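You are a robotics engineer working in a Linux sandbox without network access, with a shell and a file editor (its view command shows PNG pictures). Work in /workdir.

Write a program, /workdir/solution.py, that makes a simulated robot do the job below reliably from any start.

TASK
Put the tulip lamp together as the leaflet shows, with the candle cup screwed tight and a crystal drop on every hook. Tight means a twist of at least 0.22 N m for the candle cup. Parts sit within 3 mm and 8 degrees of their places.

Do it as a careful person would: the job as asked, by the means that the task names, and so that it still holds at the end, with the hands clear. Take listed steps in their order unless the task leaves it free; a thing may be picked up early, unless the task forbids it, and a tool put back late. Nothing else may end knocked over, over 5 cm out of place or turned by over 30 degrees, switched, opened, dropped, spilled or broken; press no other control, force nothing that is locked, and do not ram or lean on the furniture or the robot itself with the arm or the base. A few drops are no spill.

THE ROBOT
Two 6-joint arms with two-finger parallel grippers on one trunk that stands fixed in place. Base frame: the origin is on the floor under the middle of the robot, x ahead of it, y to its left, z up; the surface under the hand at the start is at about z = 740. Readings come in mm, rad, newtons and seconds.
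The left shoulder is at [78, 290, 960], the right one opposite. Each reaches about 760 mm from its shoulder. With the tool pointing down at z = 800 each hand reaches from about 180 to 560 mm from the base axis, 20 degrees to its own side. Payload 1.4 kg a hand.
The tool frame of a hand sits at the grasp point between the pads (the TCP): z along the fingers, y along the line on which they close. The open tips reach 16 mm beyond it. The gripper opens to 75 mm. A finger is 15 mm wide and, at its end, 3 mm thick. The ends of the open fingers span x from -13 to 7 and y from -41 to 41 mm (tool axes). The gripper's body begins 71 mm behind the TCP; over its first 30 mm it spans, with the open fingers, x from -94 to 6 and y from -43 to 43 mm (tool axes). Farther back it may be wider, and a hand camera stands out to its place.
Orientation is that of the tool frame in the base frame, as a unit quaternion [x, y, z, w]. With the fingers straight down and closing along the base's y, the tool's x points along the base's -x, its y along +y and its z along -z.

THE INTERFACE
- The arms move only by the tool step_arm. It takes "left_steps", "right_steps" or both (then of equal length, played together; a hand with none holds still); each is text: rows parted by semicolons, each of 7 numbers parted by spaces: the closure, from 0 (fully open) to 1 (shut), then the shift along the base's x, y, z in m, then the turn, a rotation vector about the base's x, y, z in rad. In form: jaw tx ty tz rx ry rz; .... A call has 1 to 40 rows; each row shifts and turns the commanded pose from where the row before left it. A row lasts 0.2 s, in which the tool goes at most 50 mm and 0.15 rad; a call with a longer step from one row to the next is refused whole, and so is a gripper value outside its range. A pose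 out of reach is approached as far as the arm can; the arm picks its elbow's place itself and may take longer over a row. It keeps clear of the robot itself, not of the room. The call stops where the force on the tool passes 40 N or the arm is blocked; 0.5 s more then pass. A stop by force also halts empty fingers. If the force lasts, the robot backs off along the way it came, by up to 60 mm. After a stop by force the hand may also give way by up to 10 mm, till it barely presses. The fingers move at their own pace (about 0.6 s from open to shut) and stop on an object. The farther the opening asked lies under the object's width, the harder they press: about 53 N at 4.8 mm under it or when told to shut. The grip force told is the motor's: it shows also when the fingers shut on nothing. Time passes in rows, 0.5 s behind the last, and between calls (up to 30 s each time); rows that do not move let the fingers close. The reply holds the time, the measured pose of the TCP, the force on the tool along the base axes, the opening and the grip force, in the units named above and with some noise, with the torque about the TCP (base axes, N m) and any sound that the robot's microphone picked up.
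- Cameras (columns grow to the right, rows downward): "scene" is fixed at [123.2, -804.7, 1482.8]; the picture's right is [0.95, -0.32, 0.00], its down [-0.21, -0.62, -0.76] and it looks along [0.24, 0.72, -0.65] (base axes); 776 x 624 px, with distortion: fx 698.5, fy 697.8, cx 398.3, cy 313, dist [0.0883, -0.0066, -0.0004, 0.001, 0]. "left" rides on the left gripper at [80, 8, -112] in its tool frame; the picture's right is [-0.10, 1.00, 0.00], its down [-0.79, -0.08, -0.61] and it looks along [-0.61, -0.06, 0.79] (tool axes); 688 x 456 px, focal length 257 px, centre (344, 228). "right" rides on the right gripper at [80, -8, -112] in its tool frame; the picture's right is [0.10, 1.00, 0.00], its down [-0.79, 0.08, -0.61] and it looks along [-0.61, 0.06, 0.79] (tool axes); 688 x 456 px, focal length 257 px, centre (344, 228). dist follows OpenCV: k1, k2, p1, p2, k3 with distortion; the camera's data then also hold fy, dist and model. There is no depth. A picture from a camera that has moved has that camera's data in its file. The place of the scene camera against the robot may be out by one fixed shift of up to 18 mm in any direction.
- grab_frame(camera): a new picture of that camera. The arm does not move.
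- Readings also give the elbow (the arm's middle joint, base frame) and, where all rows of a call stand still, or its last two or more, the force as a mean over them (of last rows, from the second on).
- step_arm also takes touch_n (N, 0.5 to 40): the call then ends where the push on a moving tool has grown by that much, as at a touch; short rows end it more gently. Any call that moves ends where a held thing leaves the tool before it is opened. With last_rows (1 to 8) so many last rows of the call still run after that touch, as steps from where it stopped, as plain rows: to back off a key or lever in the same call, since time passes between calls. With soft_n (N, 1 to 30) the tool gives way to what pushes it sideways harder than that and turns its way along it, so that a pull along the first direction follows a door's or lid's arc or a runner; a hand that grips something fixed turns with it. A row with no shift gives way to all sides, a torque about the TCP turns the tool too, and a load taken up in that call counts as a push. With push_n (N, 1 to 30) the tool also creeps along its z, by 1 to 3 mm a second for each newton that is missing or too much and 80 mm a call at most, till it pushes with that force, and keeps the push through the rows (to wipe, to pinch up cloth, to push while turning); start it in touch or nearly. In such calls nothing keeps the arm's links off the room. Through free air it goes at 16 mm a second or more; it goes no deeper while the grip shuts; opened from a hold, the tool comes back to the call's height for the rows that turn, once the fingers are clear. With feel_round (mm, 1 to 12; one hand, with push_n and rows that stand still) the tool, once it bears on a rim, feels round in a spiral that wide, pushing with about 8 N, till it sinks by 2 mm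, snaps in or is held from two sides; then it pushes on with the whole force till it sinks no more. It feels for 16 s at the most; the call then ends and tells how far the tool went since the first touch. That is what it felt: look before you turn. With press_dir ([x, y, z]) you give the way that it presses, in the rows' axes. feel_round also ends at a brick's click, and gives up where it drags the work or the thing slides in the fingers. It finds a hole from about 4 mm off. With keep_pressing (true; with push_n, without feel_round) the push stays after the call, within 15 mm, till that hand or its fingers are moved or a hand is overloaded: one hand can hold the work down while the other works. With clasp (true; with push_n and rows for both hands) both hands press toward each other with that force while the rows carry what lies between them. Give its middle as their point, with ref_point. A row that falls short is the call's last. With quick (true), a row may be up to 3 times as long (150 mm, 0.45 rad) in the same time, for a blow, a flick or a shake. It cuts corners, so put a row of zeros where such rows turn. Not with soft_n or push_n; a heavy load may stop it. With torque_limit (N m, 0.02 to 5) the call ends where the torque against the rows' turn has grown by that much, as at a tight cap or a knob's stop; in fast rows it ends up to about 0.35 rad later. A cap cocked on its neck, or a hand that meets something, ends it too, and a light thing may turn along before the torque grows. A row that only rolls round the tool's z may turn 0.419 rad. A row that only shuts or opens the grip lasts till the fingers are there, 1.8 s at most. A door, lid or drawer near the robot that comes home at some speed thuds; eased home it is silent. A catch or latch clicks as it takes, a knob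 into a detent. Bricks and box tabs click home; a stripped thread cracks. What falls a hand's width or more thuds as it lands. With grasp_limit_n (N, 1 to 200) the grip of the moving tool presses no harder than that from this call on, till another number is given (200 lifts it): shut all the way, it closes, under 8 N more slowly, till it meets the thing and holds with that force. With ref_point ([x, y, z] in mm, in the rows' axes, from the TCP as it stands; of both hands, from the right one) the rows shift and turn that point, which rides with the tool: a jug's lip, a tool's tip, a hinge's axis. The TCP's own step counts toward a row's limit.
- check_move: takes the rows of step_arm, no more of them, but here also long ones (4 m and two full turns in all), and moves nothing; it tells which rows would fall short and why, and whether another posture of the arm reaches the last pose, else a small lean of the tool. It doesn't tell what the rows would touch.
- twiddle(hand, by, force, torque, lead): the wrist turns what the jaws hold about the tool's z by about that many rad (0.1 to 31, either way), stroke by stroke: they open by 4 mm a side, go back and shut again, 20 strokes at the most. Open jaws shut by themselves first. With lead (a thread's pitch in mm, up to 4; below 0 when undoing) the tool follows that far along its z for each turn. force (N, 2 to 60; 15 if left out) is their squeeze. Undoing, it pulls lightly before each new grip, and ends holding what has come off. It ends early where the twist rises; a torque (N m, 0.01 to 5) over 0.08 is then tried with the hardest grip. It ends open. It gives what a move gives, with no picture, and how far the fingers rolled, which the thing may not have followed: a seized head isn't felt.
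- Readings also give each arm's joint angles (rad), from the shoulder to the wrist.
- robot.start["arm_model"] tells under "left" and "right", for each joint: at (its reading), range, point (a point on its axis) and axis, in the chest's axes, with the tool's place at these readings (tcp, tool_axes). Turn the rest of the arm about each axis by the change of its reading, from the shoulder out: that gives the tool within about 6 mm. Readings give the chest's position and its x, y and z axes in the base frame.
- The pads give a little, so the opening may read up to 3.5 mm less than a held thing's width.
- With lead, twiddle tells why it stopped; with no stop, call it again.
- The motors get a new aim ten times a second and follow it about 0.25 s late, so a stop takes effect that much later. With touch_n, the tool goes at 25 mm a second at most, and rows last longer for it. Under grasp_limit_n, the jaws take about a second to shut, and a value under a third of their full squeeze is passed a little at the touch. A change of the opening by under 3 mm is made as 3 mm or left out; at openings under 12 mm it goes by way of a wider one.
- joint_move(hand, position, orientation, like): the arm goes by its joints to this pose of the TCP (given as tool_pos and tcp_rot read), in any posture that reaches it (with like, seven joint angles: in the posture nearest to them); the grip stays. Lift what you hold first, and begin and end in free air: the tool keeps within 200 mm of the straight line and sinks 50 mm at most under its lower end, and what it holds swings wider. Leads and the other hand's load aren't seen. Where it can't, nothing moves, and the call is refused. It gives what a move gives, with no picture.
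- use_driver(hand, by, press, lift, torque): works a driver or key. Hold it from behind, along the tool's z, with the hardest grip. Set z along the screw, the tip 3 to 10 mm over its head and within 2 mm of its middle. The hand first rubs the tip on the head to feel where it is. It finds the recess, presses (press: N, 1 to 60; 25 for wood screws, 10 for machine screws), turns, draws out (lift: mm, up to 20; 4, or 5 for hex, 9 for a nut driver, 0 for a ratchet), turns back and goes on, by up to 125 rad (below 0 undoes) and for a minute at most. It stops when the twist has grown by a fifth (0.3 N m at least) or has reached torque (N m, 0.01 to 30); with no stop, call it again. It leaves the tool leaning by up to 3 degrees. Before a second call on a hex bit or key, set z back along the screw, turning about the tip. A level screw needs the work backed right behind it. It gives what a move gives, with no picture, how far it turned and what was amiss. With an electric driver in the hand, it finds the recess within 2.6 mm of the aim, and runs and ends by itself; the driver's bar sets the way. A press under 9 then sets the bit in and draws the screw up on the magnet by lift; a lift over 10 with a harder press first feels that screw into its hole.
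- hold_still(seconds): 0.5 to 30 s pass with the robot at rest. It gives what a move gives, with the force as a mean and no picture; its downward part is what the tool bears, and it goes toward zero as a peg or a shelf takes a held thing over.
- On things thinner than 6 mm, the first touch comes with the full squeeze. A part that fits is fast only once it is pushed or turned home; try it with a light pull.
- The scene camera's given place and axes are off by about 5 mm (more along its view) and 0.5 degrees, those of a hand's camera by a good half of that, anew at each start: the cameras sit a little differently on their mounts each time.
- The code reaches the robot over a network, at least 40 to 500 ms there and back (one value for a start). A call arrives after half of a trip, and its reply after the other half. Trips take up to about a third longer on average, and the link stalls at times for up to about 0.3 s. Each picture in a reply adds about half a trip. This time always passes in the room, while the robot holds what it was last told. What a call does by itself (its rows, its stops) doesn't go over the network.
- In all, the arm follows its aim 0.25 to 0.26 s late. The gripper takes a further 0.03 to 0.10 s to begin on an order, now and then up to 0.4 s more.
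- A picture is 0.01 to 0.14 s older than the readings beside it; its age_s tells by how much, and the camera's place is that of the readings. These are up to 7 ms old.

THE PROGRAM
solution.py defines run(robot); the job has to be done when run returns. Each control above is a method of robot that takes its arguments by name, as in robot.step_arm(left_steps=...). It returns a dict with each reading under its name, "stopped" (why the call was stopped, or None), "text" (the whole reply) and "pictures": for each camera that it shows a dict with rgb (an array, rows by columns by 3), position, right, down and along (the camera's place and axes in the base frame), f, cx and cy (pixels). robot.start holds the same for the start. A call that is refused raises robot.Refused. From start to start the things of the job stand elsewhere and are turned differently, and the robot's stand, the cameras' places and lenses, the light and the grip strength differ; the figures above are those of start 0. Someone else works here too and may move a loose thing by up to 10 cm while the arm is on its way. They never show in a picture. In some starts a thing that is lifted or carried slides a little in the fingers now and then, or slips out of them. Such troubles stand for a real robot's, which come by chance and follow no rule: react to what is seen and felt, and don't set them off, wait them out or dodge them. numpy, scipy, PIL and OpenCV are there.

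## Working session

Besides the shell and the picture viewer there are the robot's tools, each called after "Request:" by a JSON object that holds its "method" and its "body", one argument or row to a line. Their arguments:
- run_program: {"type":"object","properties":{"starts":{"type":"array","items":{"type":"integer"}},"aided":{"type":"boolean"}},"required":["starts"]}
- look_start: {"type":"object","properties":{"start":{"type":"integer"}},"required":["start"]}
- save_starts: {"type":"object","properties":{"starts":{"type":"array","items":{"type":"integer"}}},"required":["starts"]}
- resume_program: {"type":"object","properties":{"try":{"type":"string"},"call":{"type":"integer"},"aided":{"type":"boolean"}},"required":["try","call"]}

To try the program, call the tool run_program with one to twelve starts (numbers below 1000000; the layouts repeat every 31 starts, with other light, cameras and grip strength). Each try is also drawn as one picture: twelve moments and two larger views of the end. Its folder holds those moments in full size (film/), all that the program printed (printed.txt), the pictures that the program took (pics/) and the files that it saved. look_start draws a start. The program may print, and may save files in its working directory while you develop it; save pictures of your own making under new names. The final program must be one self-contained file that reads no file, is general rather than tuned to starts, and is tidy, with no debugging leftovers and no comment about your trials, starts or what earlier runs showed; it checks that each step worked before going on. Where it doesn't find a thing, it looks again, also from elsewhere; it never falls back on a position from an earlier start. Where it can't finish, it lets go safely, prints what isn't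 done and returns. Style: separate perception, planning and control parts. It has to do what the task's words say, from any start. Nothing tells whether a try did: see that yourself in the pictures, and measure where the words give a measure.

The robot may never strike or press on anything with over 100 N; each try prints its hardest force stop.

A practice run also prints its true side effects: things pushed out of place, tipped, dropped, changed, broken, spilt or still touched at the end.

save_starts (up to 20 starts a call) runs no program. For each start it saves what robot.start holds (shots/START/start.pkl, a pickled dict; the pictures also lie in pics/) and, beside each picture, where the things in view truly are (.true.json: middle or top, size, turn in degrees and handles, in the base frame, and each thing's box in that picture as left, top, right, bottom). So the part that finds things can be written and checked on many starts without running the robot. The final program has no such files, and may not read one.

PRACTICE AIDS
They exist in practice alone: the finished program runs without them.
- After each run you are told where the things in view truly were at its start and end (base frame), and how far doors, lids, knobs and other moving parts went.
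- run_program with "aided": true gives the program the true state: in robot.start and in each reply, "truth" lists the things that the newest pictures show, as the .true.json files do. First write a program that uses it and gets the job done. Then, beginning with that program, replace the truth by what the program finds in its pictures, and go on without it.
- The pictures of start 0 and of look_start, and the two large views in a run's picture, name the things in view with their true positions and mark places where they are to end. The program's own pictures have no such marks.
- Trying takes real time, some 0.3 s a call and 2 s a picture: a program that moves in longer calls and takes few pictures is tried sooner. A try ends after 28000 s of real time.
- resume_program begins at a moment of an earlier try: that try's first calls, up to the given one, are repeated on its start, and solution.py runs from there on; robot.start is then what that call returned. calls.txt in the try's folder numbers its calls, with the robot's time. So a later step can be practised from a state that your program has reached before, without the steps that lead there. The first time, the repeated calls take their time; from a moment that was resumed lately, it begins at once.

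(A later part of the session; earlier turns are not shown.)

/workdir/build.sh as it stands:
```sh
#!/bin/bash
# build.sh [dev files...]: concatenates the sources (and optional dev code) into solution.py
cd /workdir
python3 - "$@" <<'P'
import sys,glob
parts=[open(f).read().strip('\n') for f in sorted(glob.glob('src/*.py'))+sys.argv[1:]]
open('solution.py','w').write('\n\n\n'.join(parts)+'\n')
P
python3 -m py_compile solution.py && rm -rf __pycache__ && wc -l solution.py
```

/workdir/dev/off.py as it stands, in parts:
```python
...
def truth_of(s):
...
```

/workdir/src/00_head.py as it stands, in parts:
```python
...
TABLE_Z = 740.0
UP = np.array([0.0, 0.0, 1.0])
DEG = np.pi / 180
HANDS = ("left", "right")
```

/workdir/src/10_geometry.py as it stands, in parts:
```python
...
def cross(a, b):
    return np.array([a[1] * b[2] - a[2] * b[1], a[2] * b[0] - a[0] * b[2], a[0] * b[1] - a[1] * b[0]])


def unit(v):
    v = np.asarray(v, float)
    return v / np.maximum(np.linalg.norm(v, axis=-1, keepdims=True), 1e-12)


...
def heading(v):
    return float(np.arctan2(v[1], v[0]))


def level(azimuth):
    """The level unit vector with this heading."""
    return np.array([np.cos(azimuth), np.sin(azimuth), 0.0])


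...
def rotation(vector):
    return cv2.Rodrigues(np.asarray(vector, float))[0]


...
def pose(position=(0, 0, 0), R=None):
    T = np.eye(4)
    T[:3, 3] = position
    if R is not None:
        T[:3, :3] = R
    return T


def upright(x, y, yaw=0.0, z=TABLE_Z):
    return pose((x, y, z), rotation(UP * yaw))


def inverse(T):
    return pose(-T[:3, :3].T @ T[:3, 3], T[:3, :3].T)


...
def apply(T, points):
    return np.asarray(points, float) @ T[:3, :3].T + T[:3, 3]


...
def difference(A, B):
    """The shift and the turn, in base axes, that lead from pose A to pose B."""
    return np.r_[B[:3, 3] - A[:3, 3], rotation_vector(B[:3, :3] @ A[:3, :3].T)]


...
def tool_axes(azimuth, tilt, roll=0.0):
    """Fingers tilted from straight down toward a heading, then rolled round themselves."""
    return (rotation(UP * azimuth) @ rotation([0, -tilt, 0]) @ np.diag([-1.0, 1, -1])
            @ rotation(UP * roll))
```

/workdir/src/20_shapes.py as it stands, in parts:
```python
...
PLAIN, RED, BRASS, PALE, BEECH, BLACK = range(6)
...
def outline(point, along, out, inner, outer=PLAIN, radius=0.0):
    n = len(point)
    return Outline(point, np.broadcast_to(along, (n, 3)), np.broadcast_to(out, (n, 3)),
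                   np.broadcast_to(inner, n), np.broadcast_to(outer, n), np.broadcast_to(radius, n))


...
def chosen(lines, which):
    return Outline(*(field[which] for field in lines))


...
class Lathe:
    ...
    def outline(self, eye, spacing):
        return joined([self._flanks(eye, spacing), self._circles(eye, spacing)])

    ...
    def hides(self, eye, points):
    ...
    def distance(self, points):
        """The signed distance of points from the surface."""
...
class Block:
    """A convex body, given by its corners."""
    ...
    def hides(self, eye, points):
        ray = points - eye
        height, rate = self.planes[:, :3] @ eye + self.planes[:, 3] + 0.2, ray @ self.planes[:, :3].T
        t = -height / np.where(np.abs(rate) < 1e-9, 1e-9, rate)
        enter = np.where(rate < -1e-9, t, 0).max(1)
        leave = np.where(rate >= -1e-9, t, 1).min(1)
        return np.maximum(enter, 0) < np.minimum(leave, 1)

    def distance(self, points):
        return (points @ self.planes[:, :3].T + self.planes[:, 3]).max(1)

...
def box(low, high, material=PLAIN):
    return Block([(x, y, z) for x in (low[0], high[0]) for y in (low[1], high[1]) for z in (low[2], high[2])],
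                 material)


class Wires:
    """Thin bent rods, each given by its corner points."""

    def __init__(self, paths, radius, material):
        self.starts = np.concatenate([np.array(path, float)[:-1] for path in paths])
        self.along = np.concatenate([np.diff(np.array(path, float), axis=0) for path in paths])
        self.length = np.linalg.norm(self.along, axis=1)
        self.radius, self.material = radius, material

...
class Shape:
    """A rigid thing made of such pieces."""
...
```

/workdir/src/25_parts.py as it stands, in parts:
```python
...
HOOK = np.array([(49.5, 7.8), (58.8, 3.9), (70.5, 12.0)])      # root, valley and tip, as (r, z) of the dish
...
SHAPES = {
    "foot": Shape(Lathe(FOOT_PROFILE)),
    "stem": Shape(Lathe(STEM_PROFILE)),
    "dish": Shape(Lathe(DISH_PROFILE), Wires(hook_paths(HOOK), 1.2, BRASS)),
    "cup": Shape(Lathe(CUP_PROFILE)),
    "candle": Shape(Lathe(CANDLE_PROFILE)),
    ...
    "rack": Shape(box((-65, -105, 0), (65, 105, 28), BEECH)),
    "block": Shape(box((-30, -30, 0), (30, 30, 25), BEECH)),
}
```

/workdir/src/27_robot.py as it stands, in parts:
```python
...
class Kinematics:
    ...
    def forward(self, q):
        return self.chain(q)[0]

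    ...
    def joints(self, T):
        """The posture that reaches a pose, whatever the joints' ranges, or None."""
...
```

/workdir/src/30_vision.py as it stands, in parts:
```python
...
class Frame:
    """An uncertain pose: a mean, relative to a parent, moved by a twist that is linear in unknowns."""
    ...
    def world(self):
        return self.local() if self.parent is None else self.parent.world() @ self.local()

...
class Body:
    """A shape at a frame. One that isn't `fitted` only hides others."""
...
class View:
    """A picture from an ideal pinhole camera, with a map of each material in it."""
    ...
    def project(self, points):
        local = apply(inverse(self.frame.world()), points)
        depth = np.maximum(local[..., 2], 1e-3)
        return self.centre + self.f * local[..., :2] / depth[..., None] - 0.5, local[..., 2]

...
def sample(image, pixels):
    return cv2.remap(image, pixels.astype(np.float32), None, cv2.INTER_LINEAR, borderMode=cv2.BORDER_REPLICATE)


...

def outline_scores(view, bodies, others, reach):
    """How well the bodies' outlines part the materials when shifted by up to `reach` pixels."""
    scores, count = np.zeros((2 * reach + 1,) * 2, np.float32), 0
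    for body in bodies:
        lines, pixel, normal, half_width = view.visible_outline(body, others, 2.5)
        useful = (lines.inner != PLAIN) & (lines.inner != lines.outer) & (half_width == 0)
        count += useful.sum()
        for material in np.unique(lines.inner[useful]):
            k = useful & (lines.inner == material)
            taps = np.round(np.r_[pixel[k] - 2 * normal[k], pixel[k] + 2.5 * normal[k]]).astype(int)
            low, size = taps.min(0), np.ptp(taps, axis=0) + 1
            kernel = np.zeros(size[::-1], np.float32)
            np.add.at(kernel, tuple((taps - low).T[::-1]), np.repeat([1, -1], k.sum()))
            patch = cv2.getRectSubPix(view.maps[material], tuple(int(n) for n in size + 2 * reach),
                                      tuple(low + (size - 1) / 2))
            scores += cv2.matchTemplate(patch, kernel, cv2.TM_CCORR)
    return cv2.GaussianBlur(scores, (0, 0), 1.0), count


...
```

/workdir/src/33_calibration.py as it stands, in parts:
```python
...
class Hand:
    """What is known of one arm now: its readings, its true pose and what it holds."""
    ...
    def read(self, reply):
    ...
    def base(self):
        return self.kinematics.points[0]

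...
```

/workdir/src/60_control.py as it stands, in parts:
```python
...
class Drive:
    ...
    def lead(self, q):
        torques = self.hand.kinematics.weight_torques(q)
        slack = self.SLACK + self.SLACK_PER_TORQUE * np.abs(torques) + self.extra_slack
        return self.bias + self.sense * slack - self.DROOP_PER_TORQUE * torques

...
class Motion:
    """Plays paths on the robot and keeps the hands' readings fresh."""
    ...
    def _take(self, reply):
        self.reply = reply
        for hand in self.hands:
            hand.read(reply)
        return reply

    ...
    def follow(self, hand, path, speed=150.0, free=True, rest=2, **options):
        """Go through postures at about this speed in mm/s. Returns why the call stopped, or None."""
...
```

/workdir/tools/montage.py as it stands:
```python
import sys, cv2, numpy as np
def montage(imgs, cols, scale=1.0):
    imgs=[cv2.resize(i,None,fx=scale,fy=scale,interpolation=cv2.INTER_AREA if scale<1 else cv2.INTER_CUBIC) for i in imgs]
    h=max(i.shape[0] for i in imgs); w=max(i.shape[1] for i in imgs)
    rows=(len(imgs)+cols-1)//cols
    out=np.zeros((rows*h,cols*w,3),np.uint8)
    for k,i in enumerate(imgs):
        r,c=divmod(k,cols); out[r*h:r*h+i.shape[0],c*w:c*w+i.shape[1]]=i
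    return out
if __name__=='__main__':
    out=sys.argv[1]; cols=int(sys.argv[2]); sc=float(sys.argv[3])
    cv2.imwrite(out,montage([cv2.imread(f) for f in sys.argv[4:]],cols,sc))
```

Request:
{"method": "run_program", "body": {
  "starts": [12],
  "aided": true
}}

```text
start 12: the program ran to its end; ended at 134 s after 62 calls; force stops 0; side effects: none; picture: runs/012_start12/film.png
truly, at the start (base frame, mm): lamp foot middle [543.0, -15.0, 816.0], turned -105.0 degrees; lamp stem middle [378.0, 201.0, 790.0], turned 13.0 degrees; drip dish middle [361.0, -30.0, 747.0], turned 23.0 degrees; crystal drop middle [385.0, -200.0, 782.0], turned -19.0 degrees; crystal drop middle [362.0, -266.0, 782.0], turned -19.0 degrees; crystal drop middle [339.0, -332.0, 782.0], turned -19.0 degrees; crystal drop middle [451.0, -223.0, 782.0], turned -19.0 degrees; crystal drop middle [428.0, -289.0, 782.0], turned -19.0 degrees; crystal drop middle [405.0, -355.0, 782.0], turned -19.0 degrees; stub candle middle [642.0, 12.0, 780.0], turned 172.0 degrees; tulip shade middle [641.0, 184.0, 801.0], turned 107.0 degrees; candle cup middle [368.0, 313.0, 760.0], turned -29.0 degrees; prism rack middle [395.0, -278.0, 754.0], turned -109.0 degrees; candle block middle [460.0, 340.0, 752.0], turned -90.0 degrees
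truly, at the end (base frame, mm): lamp foot middle [543.0, -15.0, 816.0], turned -105.0 degrees; lamp stem middle [378.0, 201.0, 790.0], turned 13.0 degrees; drip dish middle [361.0, -30.0, 747.0], turned 23.0 degrees; crystal drop middle [385.0, -200.0, 782.0], turned -19.0 degrees; crystal drop middle [362.0, -266.0, 782.0], turned -19.0 degrees; crystal drop middle [339.0, -332.0, 782.0], turned -19.0 degrees; crystal drop middle [451.0, -223.0, 782.0], turned -19.0 degrees; crystal drop middle [428.0, -289.0, 782.0], turned -19.0 degrees; crystal drop middle [405.0, -355.0, 782.0], turned -19.0 degrees; stub candle middle [642.0, 12.0, 780.0], turned 172.0 degrees; tulip shade middle [641.0, 184.0, 801.0], turned 107.0 degrees; candle cup middle [368.0, 313.0, 760.0], turned -29.0 degrees; prism rack middle [395.0, -278.0, 754.0], turned -109.0 degrees; candle block middle [460.0, 340.0, 752.0], turned -90.0 degrees; leaflet middle [794.0, -349.0, 873.0], turned -94.0 degrees
A 0 [2.8 4.9 3.3 3.1 3.4 1.3 2.1 0.3 0.8 2.2 4.6 4. ] [ 2.5 -3.2  6.9  0.5  2.2  5.6]
A 1 [4.  3.  1.9 2.1 0.9 1.5 2.5 1.2 3.7 1.2 1.1 3.3] [-2.5  2.1  4.1  4.5 -6.3 -0.2]
B 0 [2.4 1.1 1.7 3.2 2.1 1.9 2.4 3.  2.8 2.8 1.6 2.5] [ 4.3 -1.7  5.9  0.6  6.5  7.9]
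B 1 [5.  0.9 1.4 2.  1.  3.3 2.5 3.7 2.3 2.5 1.5 1.6] [ 3.3  2.1 -1.9  4.6 -0.1  1.8]
C 0 [4.2 3.7 1.8 2.1 1.5 1.8 1.9 1.2 2.8 1.  1.1 1.3] [-2.8 -1.6  4.   3.2 -1.4  0.3]
C 1 [4.7 1.7 1.4 2.7 3.1 1.4 0.8 1.4 1.4 1.7 2.7 2.1] [-2.  -3.   8.3  6.8 -3.9 -1.7]
D 0 [3.7 2.  0.4 0.9 5.9 2.1 2.9 4.6 4.4 2.3 2.3 1.9] [-1.6  8.4 -4.8  4.9 -1.7 -0.6]
D 1 [3.9 3.4 4.7 3.  0.5 2.  2.5 2.6 4.  3.  2.2 1.8] [ 0.4 -2.5 10.1 -1.3  0.8  2.9]
E 0 [2.  3.1 1.5 1.3 1.  3.5 2.  3.1 1.  0.9 1.5 0.9] [-3.8 -2.6 -2.9  5.6 -4.  -3.3]
E 1 [2.8 2.6 2.7 2.1 1.5 2.1 0.7 1.5 2.1 2.8 1.7 2. ] [ 1.7 -1.4  6.3  3.   1.4  2.8]
```

```bash
cd /workdir; cat > /tmp/a.py <<'E'
import pickle,glob,numpy as np
np.set_printoptions(precision=1,suppress=True,linewidth=200)
L=pickle.load(open(sorted(glob.glob('/workdir/runs/*/id2.pkl'))[-1],'rb'))
for name in 'ACE':
  for i in (0,1):
    X=[l for l in L if l[0]==name and l[1]==i]
    R=np.array([l[5]-(1 if l[2]==0 else .7)*l[4]+l[4] for l in X])*1e3
    print(name,i,'sd',R.std(0),'cart rms',np.sqrt((np.array([l[3][:3] for l in X])**2).mean(0)))
    if name=='C': print(R.T)
E
python3 /tmp/a.py
```

```text
A 0 sd [4.3 4.4 7.4 4.9 2.2 3.9] cart rms [1.7 1.8 1.8]
A 1 sd [4.7 3.  4.7 3.2 4.4 3. ] cart rms [1.2 1.5 1.5]
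C 0 sd [2.5 4.3 7.6 4.9 2.4 2.3] cart rms [1.2 0.9 1.7]
[[ -0.2  -1.1  -3.3   0.1   4.5   2.9   0.3   2.3   1.3  -1.7  -3.9  -2.7]
 [  3.1  10.3   3.3   3.4   0.7   1.5  -3.1   6.4  -3.   -2.2  -5.4  -0.5]
 [ 10.3 -11.   -2.1  -0.1   1.4  -6.1   3.2 -12.    9.2   9.3  10.4   1.6]
 [ -3.8   9.6   0.8   5.1  -0.    8.1   5.4  14.7   1.1   0.4  -0.4   4.4]
 [ -0.9   0.3   0.6  -2.1   2.5  -0.1  -1.    3.7   4.6  -2.8  -3.7  -0.7]
 [  3.7   3.2  -2.3   3.7   3.9   4.9   1.3   5.4   2.6   4.2  -0.4   0.1]]
C 1 sd [2.9 3.6 5.3 4.9 4.  2.1] cart rms [1.6 1.  1.3]
[[ 0.7 -0.6  6.3  0.6 -3.1 -0.2 -1.4  0.7 -2.  -4.7 -5.5 -0.7]
 [-5.3 -2.5 -3.1  0.  -7.9 -4.  -0.7  3.3  5.7  0.8 -1.2 -4.2]
 [ 6.8  0.4  4.3  0.6 13.6  6.7  3.7  1.2 -2.2 -5.  10.9  9. ]
 [12.1 14.5 11.2  5.3  3.9  3.6  5.5  5.1  8.4 16.6 -1.1  8.3]
 [-0.  -5.8  6.   1.5 -7.4 -0.3 -4.4 -3.7 -2.6 -9.4 -5.  -3.1]
 [ 2.5 -1.3  2.9  0.9 -4.1  1.2 -2.3 -0.6 -2.2 -2.7 -0.7 -1.9]]
E 0 sd [2.6 4.2 7.1 4.4 1.6 2.7] cart rms [1.2 1.3 0.9]
E 1 sd [2.9 3.6 4.4 4.9 2.7 2.3] cart rms [0.9 1.3 1.4]
```

```bash
cd /workdir; cat > dev/p_id3.py <<'E'
import pickle
def run(robot):
    hands=[Hand(h,robot.start) for h in HANDS]; M=Motion(robot,hands); rng=np.random.default_rng(1); log=[]
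    for hand,p,tilt in ((hands[0],(400,150,950),10),(hands[1],(470,-150,960),45)):
        K=hand.kinematics; q=K.joints(pose(p,tool_axes(heading(p-hand.base()),tilt*DEG)))
        M.follow(hand,list(np.linspace(hand.q,q,8)[1:]))
    D=[M.drives[h] for h in hands]
    def send(seqs):
        a={}
        for i,h in enumerate(hands):
            rows=[]
            for c in seqs[i]:
                d=difference(h.kinematics.forward(D[i].command),h.kinematics.forward(c)); D[i].command=c
                rows.append('0 '+' '.join('%.7f'%x for x in np.r_[d[:3]/1000,d[3:]]))
            a[h.name+'_steps']=';'.join(rows)
        M._take(robot.step_arm(**a))
    q0=[h.q.copy() for h in hands]
    for it in range(130):
        seqs=[];A=[];Q=[]
        for i,h in enumerate(hands):
            D[i].bias[:]=0; D[i].extra_slack[:]=0; D[i].sense=np.zeros(6); mid=D[i].lead(h.q); D[i].sense=np.ones(6); sl=D[i].lead(h.q)-mid
            on=np.zeros(6); on[[(0,2),(1,4),(3,5)][it%3][0]]=1; on[[(0,2),(1,4),(3,5)][it%3][1]]=1
            s=np.where(np.abs(h.q-q0[i])>0.02,-np.sign(h.q-q0[i]),rng.choice([-1,1],6))
            a=on*s*(sl+rng.uniform(0.002,0.026,6)); A.append((a,sl)); Q.append(h.q.copy())
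            seqs.append([h.q+mid,h.q+mid+a,h.q+mid])
        send(seqs)
        for i,h in enumerate(hands): log.append((i,A[i][0],A[i][1],h.q-Q[i]))
    pickle.dump(log,open('id3.pkl','wb'))
E
./build.sh dev/p_id3.py
cat > /tmp/a.py <<'E'
import pickle,glob,numpy as np,cv2
L=pickle.load(open(sorted(glob.glob('/workdir/runs/*/id3.pkl'))[-1],'rb'))
im=np.full((2*400,3*500,3),255,np.uint8)
for j in range(6):
    x0=20+500*(j%3); y0=340+400*(j//3)
    for g in range(0,21,5): cv2.line(im,(x0,y0-15*g),(x0+460,y0-15*g),(200,200,200),1)
    for g in range(0,31,5): cv2.line(im,(x0+16*g,y0),(x0+16*g,y0-300),(200,200,200),1)
    for i,a,sl,d in L:
        if a[j]: cv2.circle(im,(int(x0+16000*(abs(a[j])-sl[j])),int(y0-15000*d[j]*np.sign(a[j]))),4,((255,0,0),(0,0,255))[i],-1 if a[j]>0 else 1)
    print(j,np.std([d[j] for i,a,sl,d in L if not a[j]])*1e3)
cv2.imwrite('/workdir/view/m1.png',im)
E
```

```text
1117 solution.py
```

Request:
{"method": "run_program", "body": {
  "starts": [12],
  "aided": true
}}

```text
start 12: the program ran to its end; ended at 210 s after 132 calls; force stops 0; side effects: none; picture: runs/013_start12/film.png
truly, at the start (base frame, mm): lamp foot middle [543.0, -15.0, 816.0], turned -105.0 degrees; lamp stem middle [378.0, 201.0, 790.0], turned 13.0 degrees; drip dish middle [361.0, -30.0, 747.0], turned 23.0 degrees; crystal drop middle [385.0, -200.0, 782.0], turned -19.0 degrees; crystal drop middle [362.0, -266.0, 782.0], turned -19.0 degrees; crystal drop middle [339.0, -332.0, 782.0], turned -19.0 degrees; crystal drop middle [451.0, -223.0, 782.0], turned -19.0 degrees; crystal drop middle [428.0, -289.0, 782.0], turned -19.0 degrees; crystal drop middle [405.0, -355.0, 782.0], turned -19.0 degrees; stub candle middle [642.0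, 12.0, 780.0], turned 172.0 degrees; tulip shade middle [641.0, 184.0, 801.0], turned 107.0 degrees; candle cup middle [368.0, 313.0, 760.0], turned -29.0 degrees; prism rack middle [395.0, -278.0, 754.0], turned -109.0 degrees; candle block middle [460.0, 340.0, 752.0], turned -90.0 degrees
truly, at the end (base frame, mm): lamp foot middle [543.0, -15.0, 816.0], turned -105.0 degrees; lamp stem middle [378.0, 201.0, 790.0], turned 13.0 degrees; drip dish middle [361.0, -30.0, 747.0], turned 23.0 degrees; crystal drop middle [385.0, -200.0, 782.0], turned -19.0 degrees; crystal drop middle [362.0, -266.0, 782.0], turned -19.0 degrees; crystal drop middle [339.0, -332.0, 782.0], turned -19.0 degrees; crystal drop middle [451.0, -223.0, 782.0], turned -19.0 degrees; crystal drop middle [428.0, -289.0, 782.0], turned -19.0 degrees; crystal drop middle [405.0, -355.0, 782.0], turned -19.0 degrees; stub candle middle [642.0, 12.0, 780.0], turned 172.0 degrees; tulip shade middle [641.0, 184.0, 801.0], turned 107.0 degrees; candle cup middle [368.0, 313.0, 760.0], turned -29.0 degrees; prism rack middle [395.0, -278.0, 754.0], turned -109.0 degrees; candle block middle [460.0, 340.0, 752.0], turned -90.0 degrees; leaflet middle [794.0, -349.0, 873.0], turned -94.0 degrees
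```

```bash
cd /workdir; python3 /tmp/a.py
```

```text
0 1.3072897848888694
1 0.5030046220873925
2 0.7712686337263371
3 0.8447855419648752
4 0.8860419692163299
5 0.7411141037815422
```

View /workdir/view/m1.png

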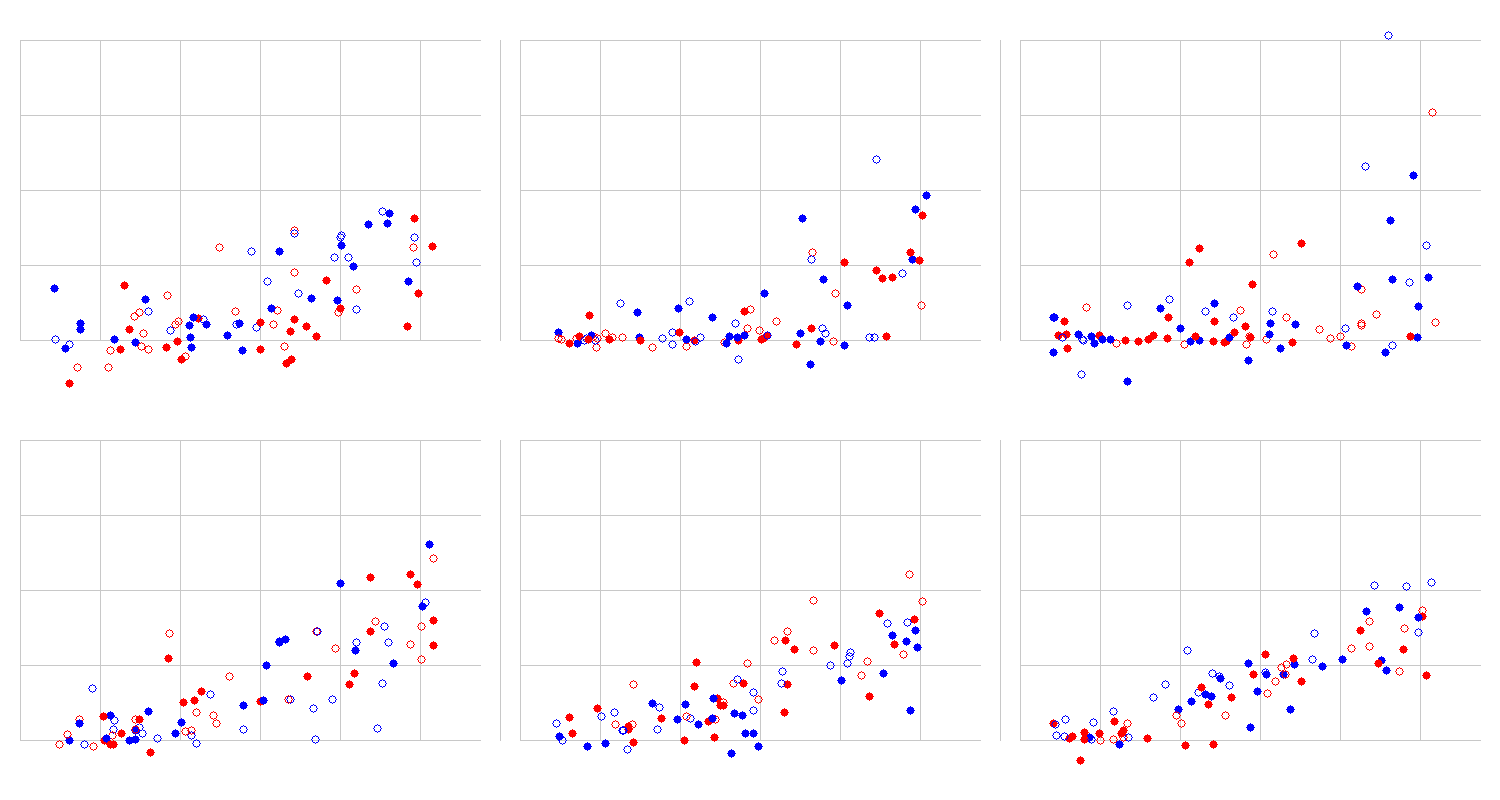

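```bash
cd /workdir
cat > /tmp/a.py <<'E'
exec(open('/workdir/dev/off.py').read())
ims=[]
for s,c in ((3,'scene'),(7,'scene'),(12,'scene'),(0,'scene'),(5,'right'),(13,'right')):
    S=pickle.load(open(f'shots/{s}/start.pkl','rb')); v=View(S['pictures'][c])
    im=np.clip(v.rgb[...,::-1]*1.3,0,255).astype(np.uint8).copy()
    T=[t for n,t in truth_of(s) if n=='leaflet'][0]; print(heading(T[:3,0])/DEG,T[:3,3])
    b=Block([(x,y,z) for y in(-210,210) for x,z in((-96,0),(96,0),(50,265))])
    for e in b.ends:
        p,d=v.project(apply(T,e[0]+np.linspace(0,1,60)[:,None]*(e[1]-e[0])))
        for q in p[d>50]: cv2.circle(im,tuple(int(x) for x in q),1,(0,255,0),-1)
    ims.append(im)
cv2.imwrite('view/m1.png',montage(ims,3,.66))
E
python3 /tmp/a.py
```

```text
Traceback (most recent call last):
  File "/tmp/a.py", line 6, in <module>
    T=[t for n,t in truth_of(s) if n=='leaflet'][0]; print(heading(T[:3,0])/DEG,T[:3,3])
      ~~~~~~~~~~~~~~~~~~~~~~~~~~~~~~~~~~~~~~~~~~^^^
IndexError: list index out of range
```

View /workdir/view/m1.png

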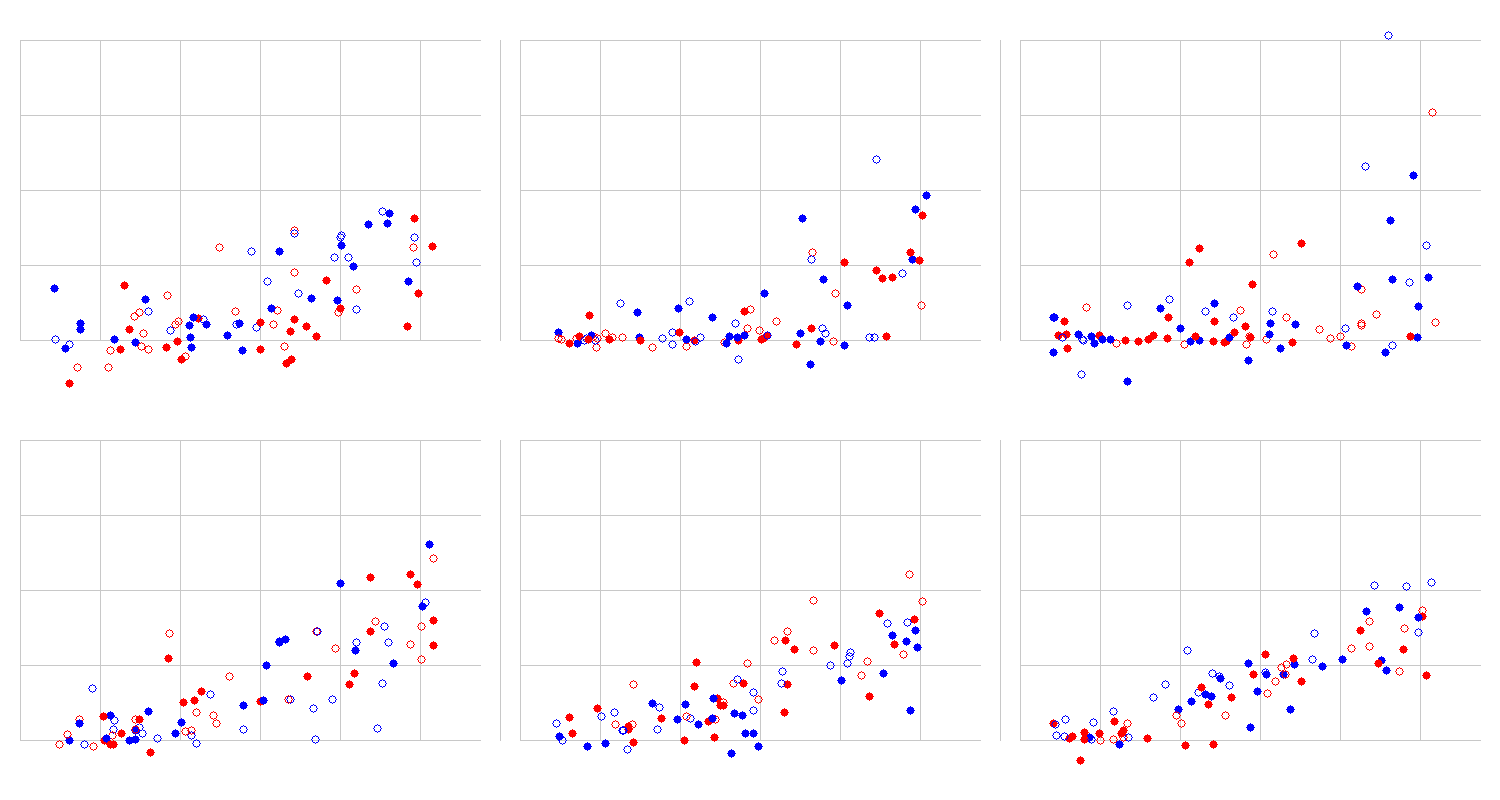

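```bash
cd /workdir; cat > /tmp/a.py <<'E'
exec(open('/workdir/dev/off.py').read())
ims=[]
for s in range(31):
    T=[t for n,t in truth_of(s) if n=='leaflet']; R=[t for n,t in truth_of(s) if n=='rack'][0]
    if not T: continue
    T=T[0]; print(s,round(heading(T[:3,0])/DEG),T[:2,3],round(heading(R[:3,0])/DEG),end='; ')
    if len(ims)>=6: continue
    S=pickle.load(open(f'shots/{s}/start.pkl','rb')); v=View(S['pictures']['scene' if len(ims)%2 else 'right'])
    im=np.clip(v.rgb[...,::-1]*1.3,0,255).astype(np.uint8).copy()
    b=Block([(x,y,z) for y in(-210,210) for x,z in((-96,0),(96,0),(50,265))])
    for e in b.ends:
        p,d=v.project(apply(T,e[0]+np.linspace(0,1,60)[:,None]*(e[1]-e[0])))
        for q in p[d>50]: cv2.circle(im,tuple(int(x) for x in q),1,(0,255,0),-1)
    ims.append(im)
cv2.imwrite('view/m1.png',montage(ims,3,.66))
E
python3 /tmp/a.py
```

```text
0 -1 [ 639. -342.] -19; 1 1 [ 771. -214.] 4; 2 1 [ 727. -351.] -11; 14 -16 [ 681. -288.] -21; 21 -4 [ 763. -295.] -22; 22 -1 [ 753. -351.] 14; 23 -1 [ 644. -379.] 8; 
```

View /workdir/view/m1.png

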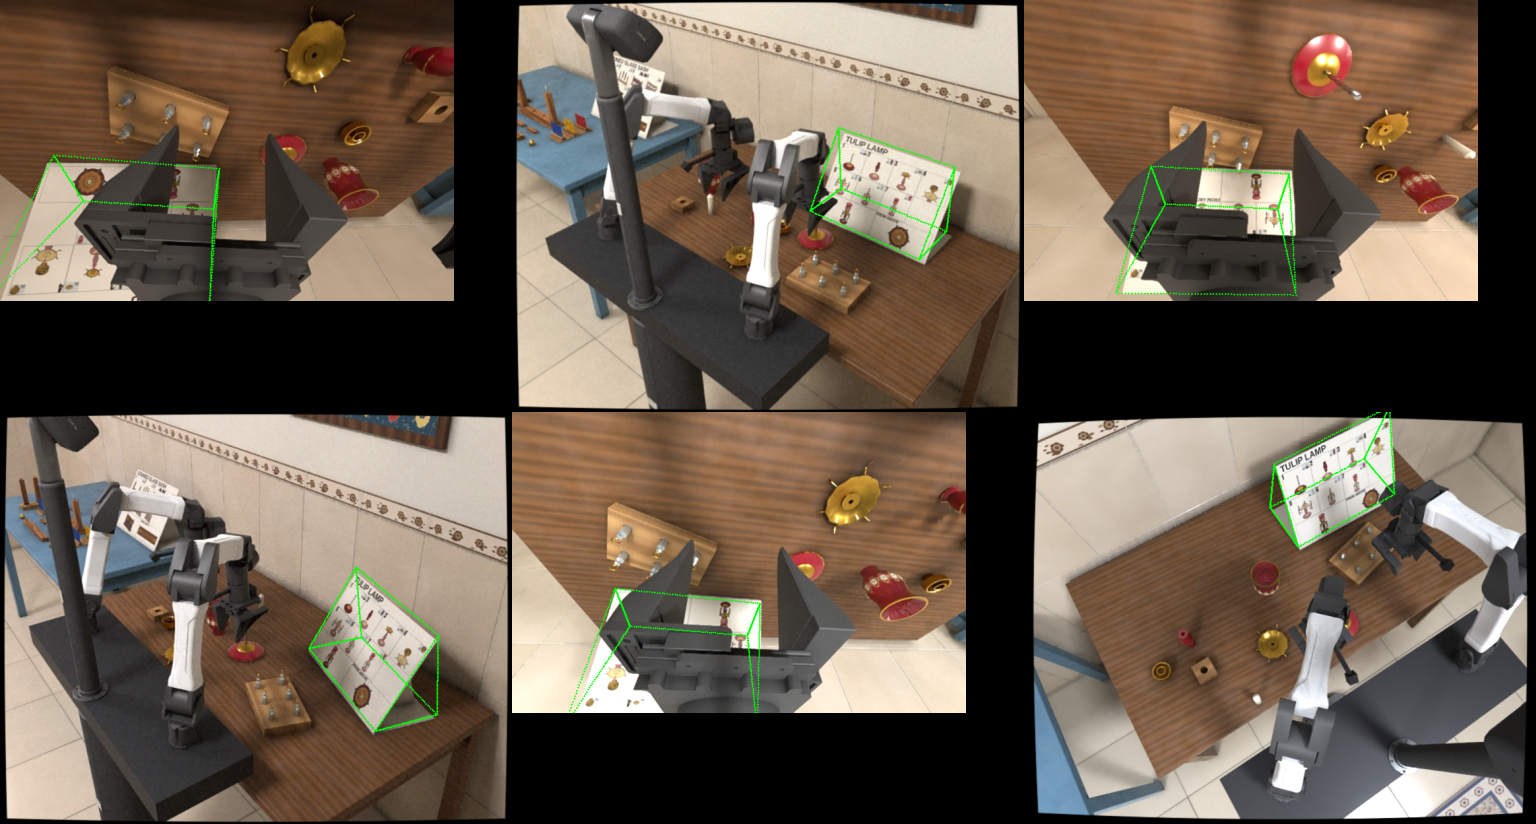

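```bash
cd /workdir; python3 - <<'E'
p='/workdir/src/25_parts.py'; s=open(p).read()
s=s.replace('''    "block": Shape(box((-30, -30, 0), (30, 30, 25), BEECH)),
}''','''    "block": Shape(box((-30, -30, 0), (30, 30, 25), BEECH)),
    "leaflet": Shape(slab([(-96, 4), (-93, 2), (45, 265), (48, 263)], 210, PALE),
                     slab([(-80, 0), (96, 0), (48, 240)], 150, PLAIN), spacing=25.0),
}
RACK_HOLES = [(x, y, 5.0) for x in (-35, 35) for y in (-70, 0, 70)]''')
open(p,'w').write(s)
p='/workdir/src/20_shapes.py'; s=open(p).read()
s=s.replace('''class Wires:''','''def slab(section, half_width, material):
    """A prism along y with this (x, z) section."""
    return Block([(x, y, z) for x, z in section for y in (-half_width, half_width)], material)


class Wires:''')
open(p,'w').write(s)
p='/workdir/src/30_vision.py'; s=open(p).read()
s=s[:s.index('def outline_scores')]
open(p,'w').write(s)
p='/workdir/dev/off.py'; s=open(p).read()
s=s[:s.index('_hs={}')]
open(p,'w').write(s)
E
cat > src/35_search.py <<'E'
# ======================================================================
# Perception: searching the table for a kind of thing
# ======================================================================

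# The main material, how far inside and outside of the silhouette to test it, the turn after
# which the thing looks the same, and the step in which turns are tried.
Looks = namedtuple("Looks", "material depth period step")
LOOKS = {
    "foot": Looks(RED, 9.0, 0, 0),
    "shade": Looks(RED, 7.0, 0, 0),
    "dish": Looks(BRASS, 7.0, 0, 0),
    "rack": Looks(BEECH, 11.0, 180 * DEG, 10 * DEG),
    "leaflet": Looks(PALE, 18.0, 360 * DEG, 7.5 * DEG),
    "stem": Looks(RED, 5.0, 0, 0),
    "cup": Looks(BRASS, 5.0, 0, 0),
    "block": Looks(BEECH, 7.0, 90 * DEG, 15 * DEG),
    "candle": Looks(PALE, 4.5, 0, 0),
}
ELEVATION_STEP = 8 * DEG


@lru_cache(maxsize=None)
def silhouette_taps(kind, elevation, bearing):
    """Pairs of points just inside and outside the silhouette, for an eye toward +x."""
    shape, looks = SHAPES[kind], LOOKS[kind]
    eye = shape.middle + (350 + shape.size) * (np.cos(elevation) * level(bearing) + np.sin(elevation) * UP)
    lines = shape.outline(eye, shape.size / 10)
    lines = chosen(lines, (lines.inner != PLAIN) & (lines.radius == 0))
    across = unit(np.cross(lines.along, lines.point - eye))
    inner, outer = (np.r_[lines.point - side * across, lines.point + side * across] for side in (looks.depth, -looks.depth))
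    good = shape.hides(eye, 3 * inner - 2 * eye) & ~shape.hides(eye, 3 * outer - 2 * eye)
    good = np.flatnonzero(good)[::max(good.sum() // 40, 1)]
    return tuple((points[good] @ rotation(UP * bearing)).astype(np.float32) for points in (inner, outer))


class Grid:
    """Places on the table at which things are looked for."""

    def __init__(self, low, high, spacing=6.0):
        self.spacing = spacing
        x, y = np.meshgrid(*(np.arange(a, b, spacing) for a, b in zip(low, high)), indexing="ij")
        self.shape = x.shape
        self.points = np.c_[x.ravel(), y.ravel(), np.full(x.size, TABLE_Z)]

    def widened(self, scores, radius):
        """The best score within a radius of each place."""
        size = 2 * int(radius / self.spacing) + 1
        disc = cv2.getStructuringElement(cv2.MORPH_ELLIPSE, (size, size))
        return cv2.dilate(scores.reshape(self.shape), disc).ravel()

    def distances(self, point):
        return np.hypot(*(self.points[:, :2] - point[:2]).T)


def material_at(view, material, places, toward, taps):
    """The mean of a material's map at these taps, for a thing at each place that faces `toward`."""
    camera = inverse(view.frame.world())
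    axes = np.stack([toward, np.cross(UP, toward), np.broadcast_to(UP, toward.shape)], axis=1) @ camera[:3, :3].T
    local = apply(camera, places).astype(np.float32)[:, None] + taps @ axes.astype(np.float32)
    pixels = view.f * local[..., :2] / np.maximum(local[..., 2:], 1) + (view.centre - 0.5).astype(np.float32)
    return cv2.remap(view.maps[material], pixels, None, cv2.INTER_LINEAR, borderMode=cv2.BORDER_CONSTANT)


def score_places(view, kind, grid):
    """How well a thing standing at each place would explain the picture, and its best turn there."""
    looks = LOOKS[kind]
    sight = view.frame.world()[:3, 3] - grid.points - SHAPES[kind].middle * UP
    toward = unit(sight * (1, 1, 0))
    bins = np.round(np.arcsin(unit(sight)[:, 2]) / ELEVATION_STEP).astype(int)
    pixel, depth = view.project(grid.points + SHAPES[kind].middle * UP)
    border = SHAPES[kind].size * view.f / np.maximum(depth, 1)[:, None] / 2
    bins[(depth < 90) | (pixel < -border).any(1) | (pixel > view.corner + border).any(1)] = 0
    scores, yaws = np.zeros(len(sight), np.float32), np.zeros(len(sight))
    bearings = np.arange(0, looks.period - 1e-6, looks.step) if looks.period else [0.0]
    for elevation, bearing in product(np.unique(bins[bins > 0]), bearings):
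        if kind == "leaflet" and np.cos(bearing) > 0.2:
            continue
        inner, outer = silhouette_taps(kind, elevation * ELEVATION_STEP, bearing)
        k = np.flatnonzero(bins == elevation)
        k = k[material_at(view, looks.material, grid.points[k], toward[k], inner[::5]).mean(1) > 0.25]
        if len(k):
            inside, outside = (material_at(view, looks.material, grid.points[k], toward[k], taps) for taps in (inner, outer))
            score = (inside - outside).mean(1)
            better = score > scores[k]
            scores[k[better]] = score[better]
            yaws[k[better]] = np.arctan2(toward[k[better], 1], toward[k[better], 0]) - bearing
    return scores, yaws


def footprint_gaps(grid, kind, others):
    """For each place, how far a thing there would be from the other things."""
    radius = {"rack": 65.0, "leaflet": 60.0, "block": 30.0}.get(kind) or SHAPES[kind].pieces[0].r.max()
    gaps = np.full(len(grid.points), np.inf)
    for body in others:
        local = apply(inverse(body.frame.world()), grid.points + 5 * UP)
        gaps = np.minimum(gaps, body.shape.distance(local, within=radius) - radius)
    return gaps


Sighting = namedtuple("Sighting", "view pose score")


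def find_on_table(views, kind, grid, others, doubt):
    """The sightings of a thing that agree best, in views whose cameras may be off by `doubt` mm."""
    free = footprint_gaps(grid, kind, others) > -8
    maps = [score_places(view, kind, grid) for view in views]
    votes = sum(grid.widened(np.maximum(scores * free - 0.2, 0) ** 2, doubt) for scores, _ in maps)
    near = grid.distances(grid.points[np.argmax(votes)]) <= doubt + grid.spacing
    sightings = []
    for view, (scores, yaws) in zip(views, maps):
        k = np.argmax(scores * near * free)
        if scores[k] > 0.3 and near[k]:
            sightings.append(Sighting(view, upright(*grid.points[k, :2], yaws[k]), float(scores[k])))
    return sorted(sightings, key=lambda sighting: -sighting.score)


def hook_turn(views, dish):
    """The turn about its own axis that lays the dish's hooks on brass."""
    turns = np.arange(-30, 30, 2) * DEG
    wire = HOOK[1] + np.linspace(0, 0.9, 6)[:, None] * (HOOK[2] - HOOK[1])
    angles = (turns[:, None] + np.arange(6) * 60 * DEG)[..., None]
    points = np.stack(np.broadcast_arrays(np.cos(angles) * wire[:, 0], np.sin(angles) * wire[:, 0], wire[:, 1]), axis=-1)
    scores = np.zeros(len(turns))
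    for view in views:
        brass = view.maps[BRASS]
        thin = cv2.GaussianBlur(brass - cv2.morphologyEx(brass, cv2.MORPH_OPEN, np.ones((9, 9))), (0, 0), 1.2)
        pixels = view.project(apply(dish.frame.world(), points.reshape(len(turns), -1, 3)))[0]
        scores += sample(thin, pixels).mean(1)
    return turns[np.argmax(scores)]


E
cat > dev/t_det.py <<'E'
exec(open('/workdir/dev/off.py').read())
grid=Grid((190,-640),(980,640)); t0=time.time()
for s in range(31):
    S=pickle.load(open(f'shots/{s}/start.pkl','rb')); V=[View(S['pictures'][c]) for c in ('scene','left','right')]
    T=dict(truth_of(s)); found=[]; o=[]
    for kind in LOOKS:
        sg=find_on_table(V,kind,grid,found,40)
        if sg: found.append(Body(kind,SHAPES[kind],Frame(sg[0].pose)))
        e=np.linalg.norm(sg[0].pose[:2,3]-T[kind][:2,3]) if sg and kind in T else -1
        o.append('%s %s%3d %-8s'%(kind[:2],'!' if e>45 or not sg else ' ',e,','.join('%d'%(x.score*100) for x in sg)))
    print('%2d'%s,' '.join(o))
print((time.time()-t0)/31)
E
python3 dev/t_det.py
```

```text
 0 fo   10 91,62,62 sh ! 64 55,54,41 di   13 92,90,81 ra    3 49,45,42 le   19 70,52,52 st    5 91,78,56 cu   43 90,80    bl    8 46,30    ca   10 69,34   
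 1 fo !649 98       sh    5 70,32,31 di    8 89,85,82 ra    5 50,49,46 le !383 65,41,37 st !210 34,30    cu !121 57,54    bl !790 33       ca    0 97,92,80
 2 fo    8 99,91    sh   37 70,37    di    2 93,90,51 ra    4 54,41    le !993 62,57    st    9 82,55    cu   29 87,40    bl   15 56,36    ca   13 88,79   
 3 fo   19 83,82,59 sh   11 71       di   18 90,80,56 ra   16 30       le   -1 86       st   18 87,54    cu    6 89,89    bl   10 35       ca !106 74,44   
 4 fo   14 83,77,49 sh    8 55       di   11 90,87,64 ra   16 51,41    le   -1 56,44,43 st   22 86       cu    8 93,56    bl   11 46       ca   15 75,73,39
 5 fo    4 99,80,72 sh ! 93 61,47    di   19 90,86,47 ra    5 55,30    le   -1 65,44    st   19 90,59    cu    4 82,80    bl    8 40       ca    5 85,64,63
 6 fo    6 99,59,54 sh !104 64       di ! 48 82,74,51 ra    3 59,47,40 le   -1 66,49,47 st ! 68 63,49    cu ! 70 51       bl !748 34       ca   25 97      
 7 fo   11 99,85,69 sh   17 48,44    di   31 91,69,62 ra   12 48,30    le   -1 62,53,51 st   10 92,74,58 cu   15 78       bl   10 55       ca   12 95      
 8 fo   11 97,72,57 sh   16 59       di   14 89,88,88 ra   13 53,46    le   -1 79,46    st   12 89,87,68 cu   16 90,84    bl   10 48       ca   11 91,76,76
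 9 fo    6 98,81    sh    3 56,40    di   23 89,79    ra    7 48,47,39 le   -1 75,54    st    6 86,82    cu   13 78       bl !291 38,37    ca   38 78,59   
10 fo    4 99,82,80 sh    4 56,40,35 di   22 92,90,48 ra    4 47       le   -1 67,64,38 st   10 93,54    cu   13 89,79    bl    8 59,31    ca   10 97,89   
11 fo    7 98,77    sh    7 68,31    di   29 92,84,82 ra   21 42       le   -1 57,52,46 st    6 92,63,59 cu   10 85,84    bl   -1 61       ca    4 98      
12 fo   15 95,50,31 sh   11 56       di   12 89,87,61 ra    9 45,44,34 le   -1 65,42    st    9 95,62    cu   12 87       bl !184 31       ca   16 88,54   
13 fo   10 97,37    sh ! 48 58,46,41 di    8 91,79,66 ra    7 53       le   -1 67,41,30 st   10 93       cu   34 84,81,78 bl   -1 48       ca   17 77,72   
14 fo    7 89,84,62 sh    5 71,66,30 di   16 87,81,31 ra   15 44,40,37 le !336 61,56,51 st    5 87,70    cu    2 91,64,43 bl   12 39,31    ca   25 57,46   
15 fo    6 95,85,33 sh    2 62       di   15 93,88,87 ra    7 59,43,42 le   -1 65,48,35 st   10 82,80,47 cu   16 87,79    bl !875 39       ca    4 97,36   
16 fo   18 90,52,45 sh   35 70,47    di   11 93,87,34 ra    8 44,34    le   -1 58,51    st   43 82,42    cu    8 85,79,47 bl !910 31       ca   18 81,70,37
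17 fo   14 91,87    sh   12 52       di   15 93,91    ra   13 57,37    le   -1 57,51    st   13 92,91,64 cu   21 82,81    bl    5 63,56    ca   13 98,96   
18 fo    5 98,67,36 sh   32 68,67,52 di   12 91,84,74 ra    6 55       le   -1 61,51    st    3 92,60,34 cu    5 80       bl   10 45,42    ca    3 94,43   
19 fo   22 92,76,70 sh   16 72,59    di    7 90,88,82 ra   19 50       le   -1 67,35,30 st   28 93       cu   24 90,80    bl   -1 45       ca   24 97,38   
20 fo !596 97       sh   35 72,42    di   10 86,84,61 ra   13 42,33,30 le   -1 74,49,41 st    7 92,75    cu    8 94,69    bl !259 34       ca !179 82,51   
21 fo !408 89       sh   20 70,48,44 di   20 93,87,40 ra    9 52,38,30 le ! 69 59,47,38 st   12 84,47,34 cu    9 94,84,62 bl !209 40       ca !285 82,52   
22 fo   22 93,90,32 sh    8 68,54,44 di   37 90,90,74 ra ! -1          le !223 60,55,34 st   21 90,87,37 cu    9 81,80    bl   12 49       ca   17 83,52   
23 fo   32 83,69,59 sh !149 50       di   32 93,77,70 ra   43 44,43,35 le !960 64,44    st   25 91,88,83 cu   22 88       bl !754 42       ca   26 94,77,73
24 fo    7 93,88,48 sh   25 69,37    di    4 93,88,49 ra    9 64,55,36 le   -1 61,56,47 st    1 87,79    cu    9 86,59,56 bl   19 35       ca !414 89,38   
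25 fo   10 98,86,78 sh   20 66,59    di    3 91,85    ra   16 62,42    le   -1 69,54,46 st   10 93,43,37 cu   11 75,51,49 bl   11 49,45    ca    5 97,88   
26 fo    5 99,73,50 sh    6 58,49    di    6 89,88    ra   10 50       le   -1 55,55    st    8 83,68    cu    7 83,73,68 bl    4 54,53    ca    8 94,35   
27 fo    5 76,73    sh   13 75,52    di    3 91,90,88 ra   11 41,30    le   -1 58,58,47 st    5 92,89,84 cu    5 89,89,81 bl !198 38       ca !246 83,76,42
28 fo    2 88,74,60 sh   17 70,41    di    6 85,64,39 ra   37 40,39    le   -1 63       st   12 90,89,56 cu   13 83,79    bl   22 35,30    ca   13 93,47   
29 fo    1 99,38    sh ! 73 50,43,33 di    4 89,83,80 ra   10 52,39    le   -1 67,50,41 st    8 85,75    cu ! 76 74       bl ! -1          ca   22 95,78   
30 fo    9 62,49,42 sh   13 54       di   11 88,86,51 ra    5 61,51,43 le   -1 62,53    st   11 93,79,68 cu    2 85,80,74 bl !868 32       ca !332 64,53   
5.579863794388309
```

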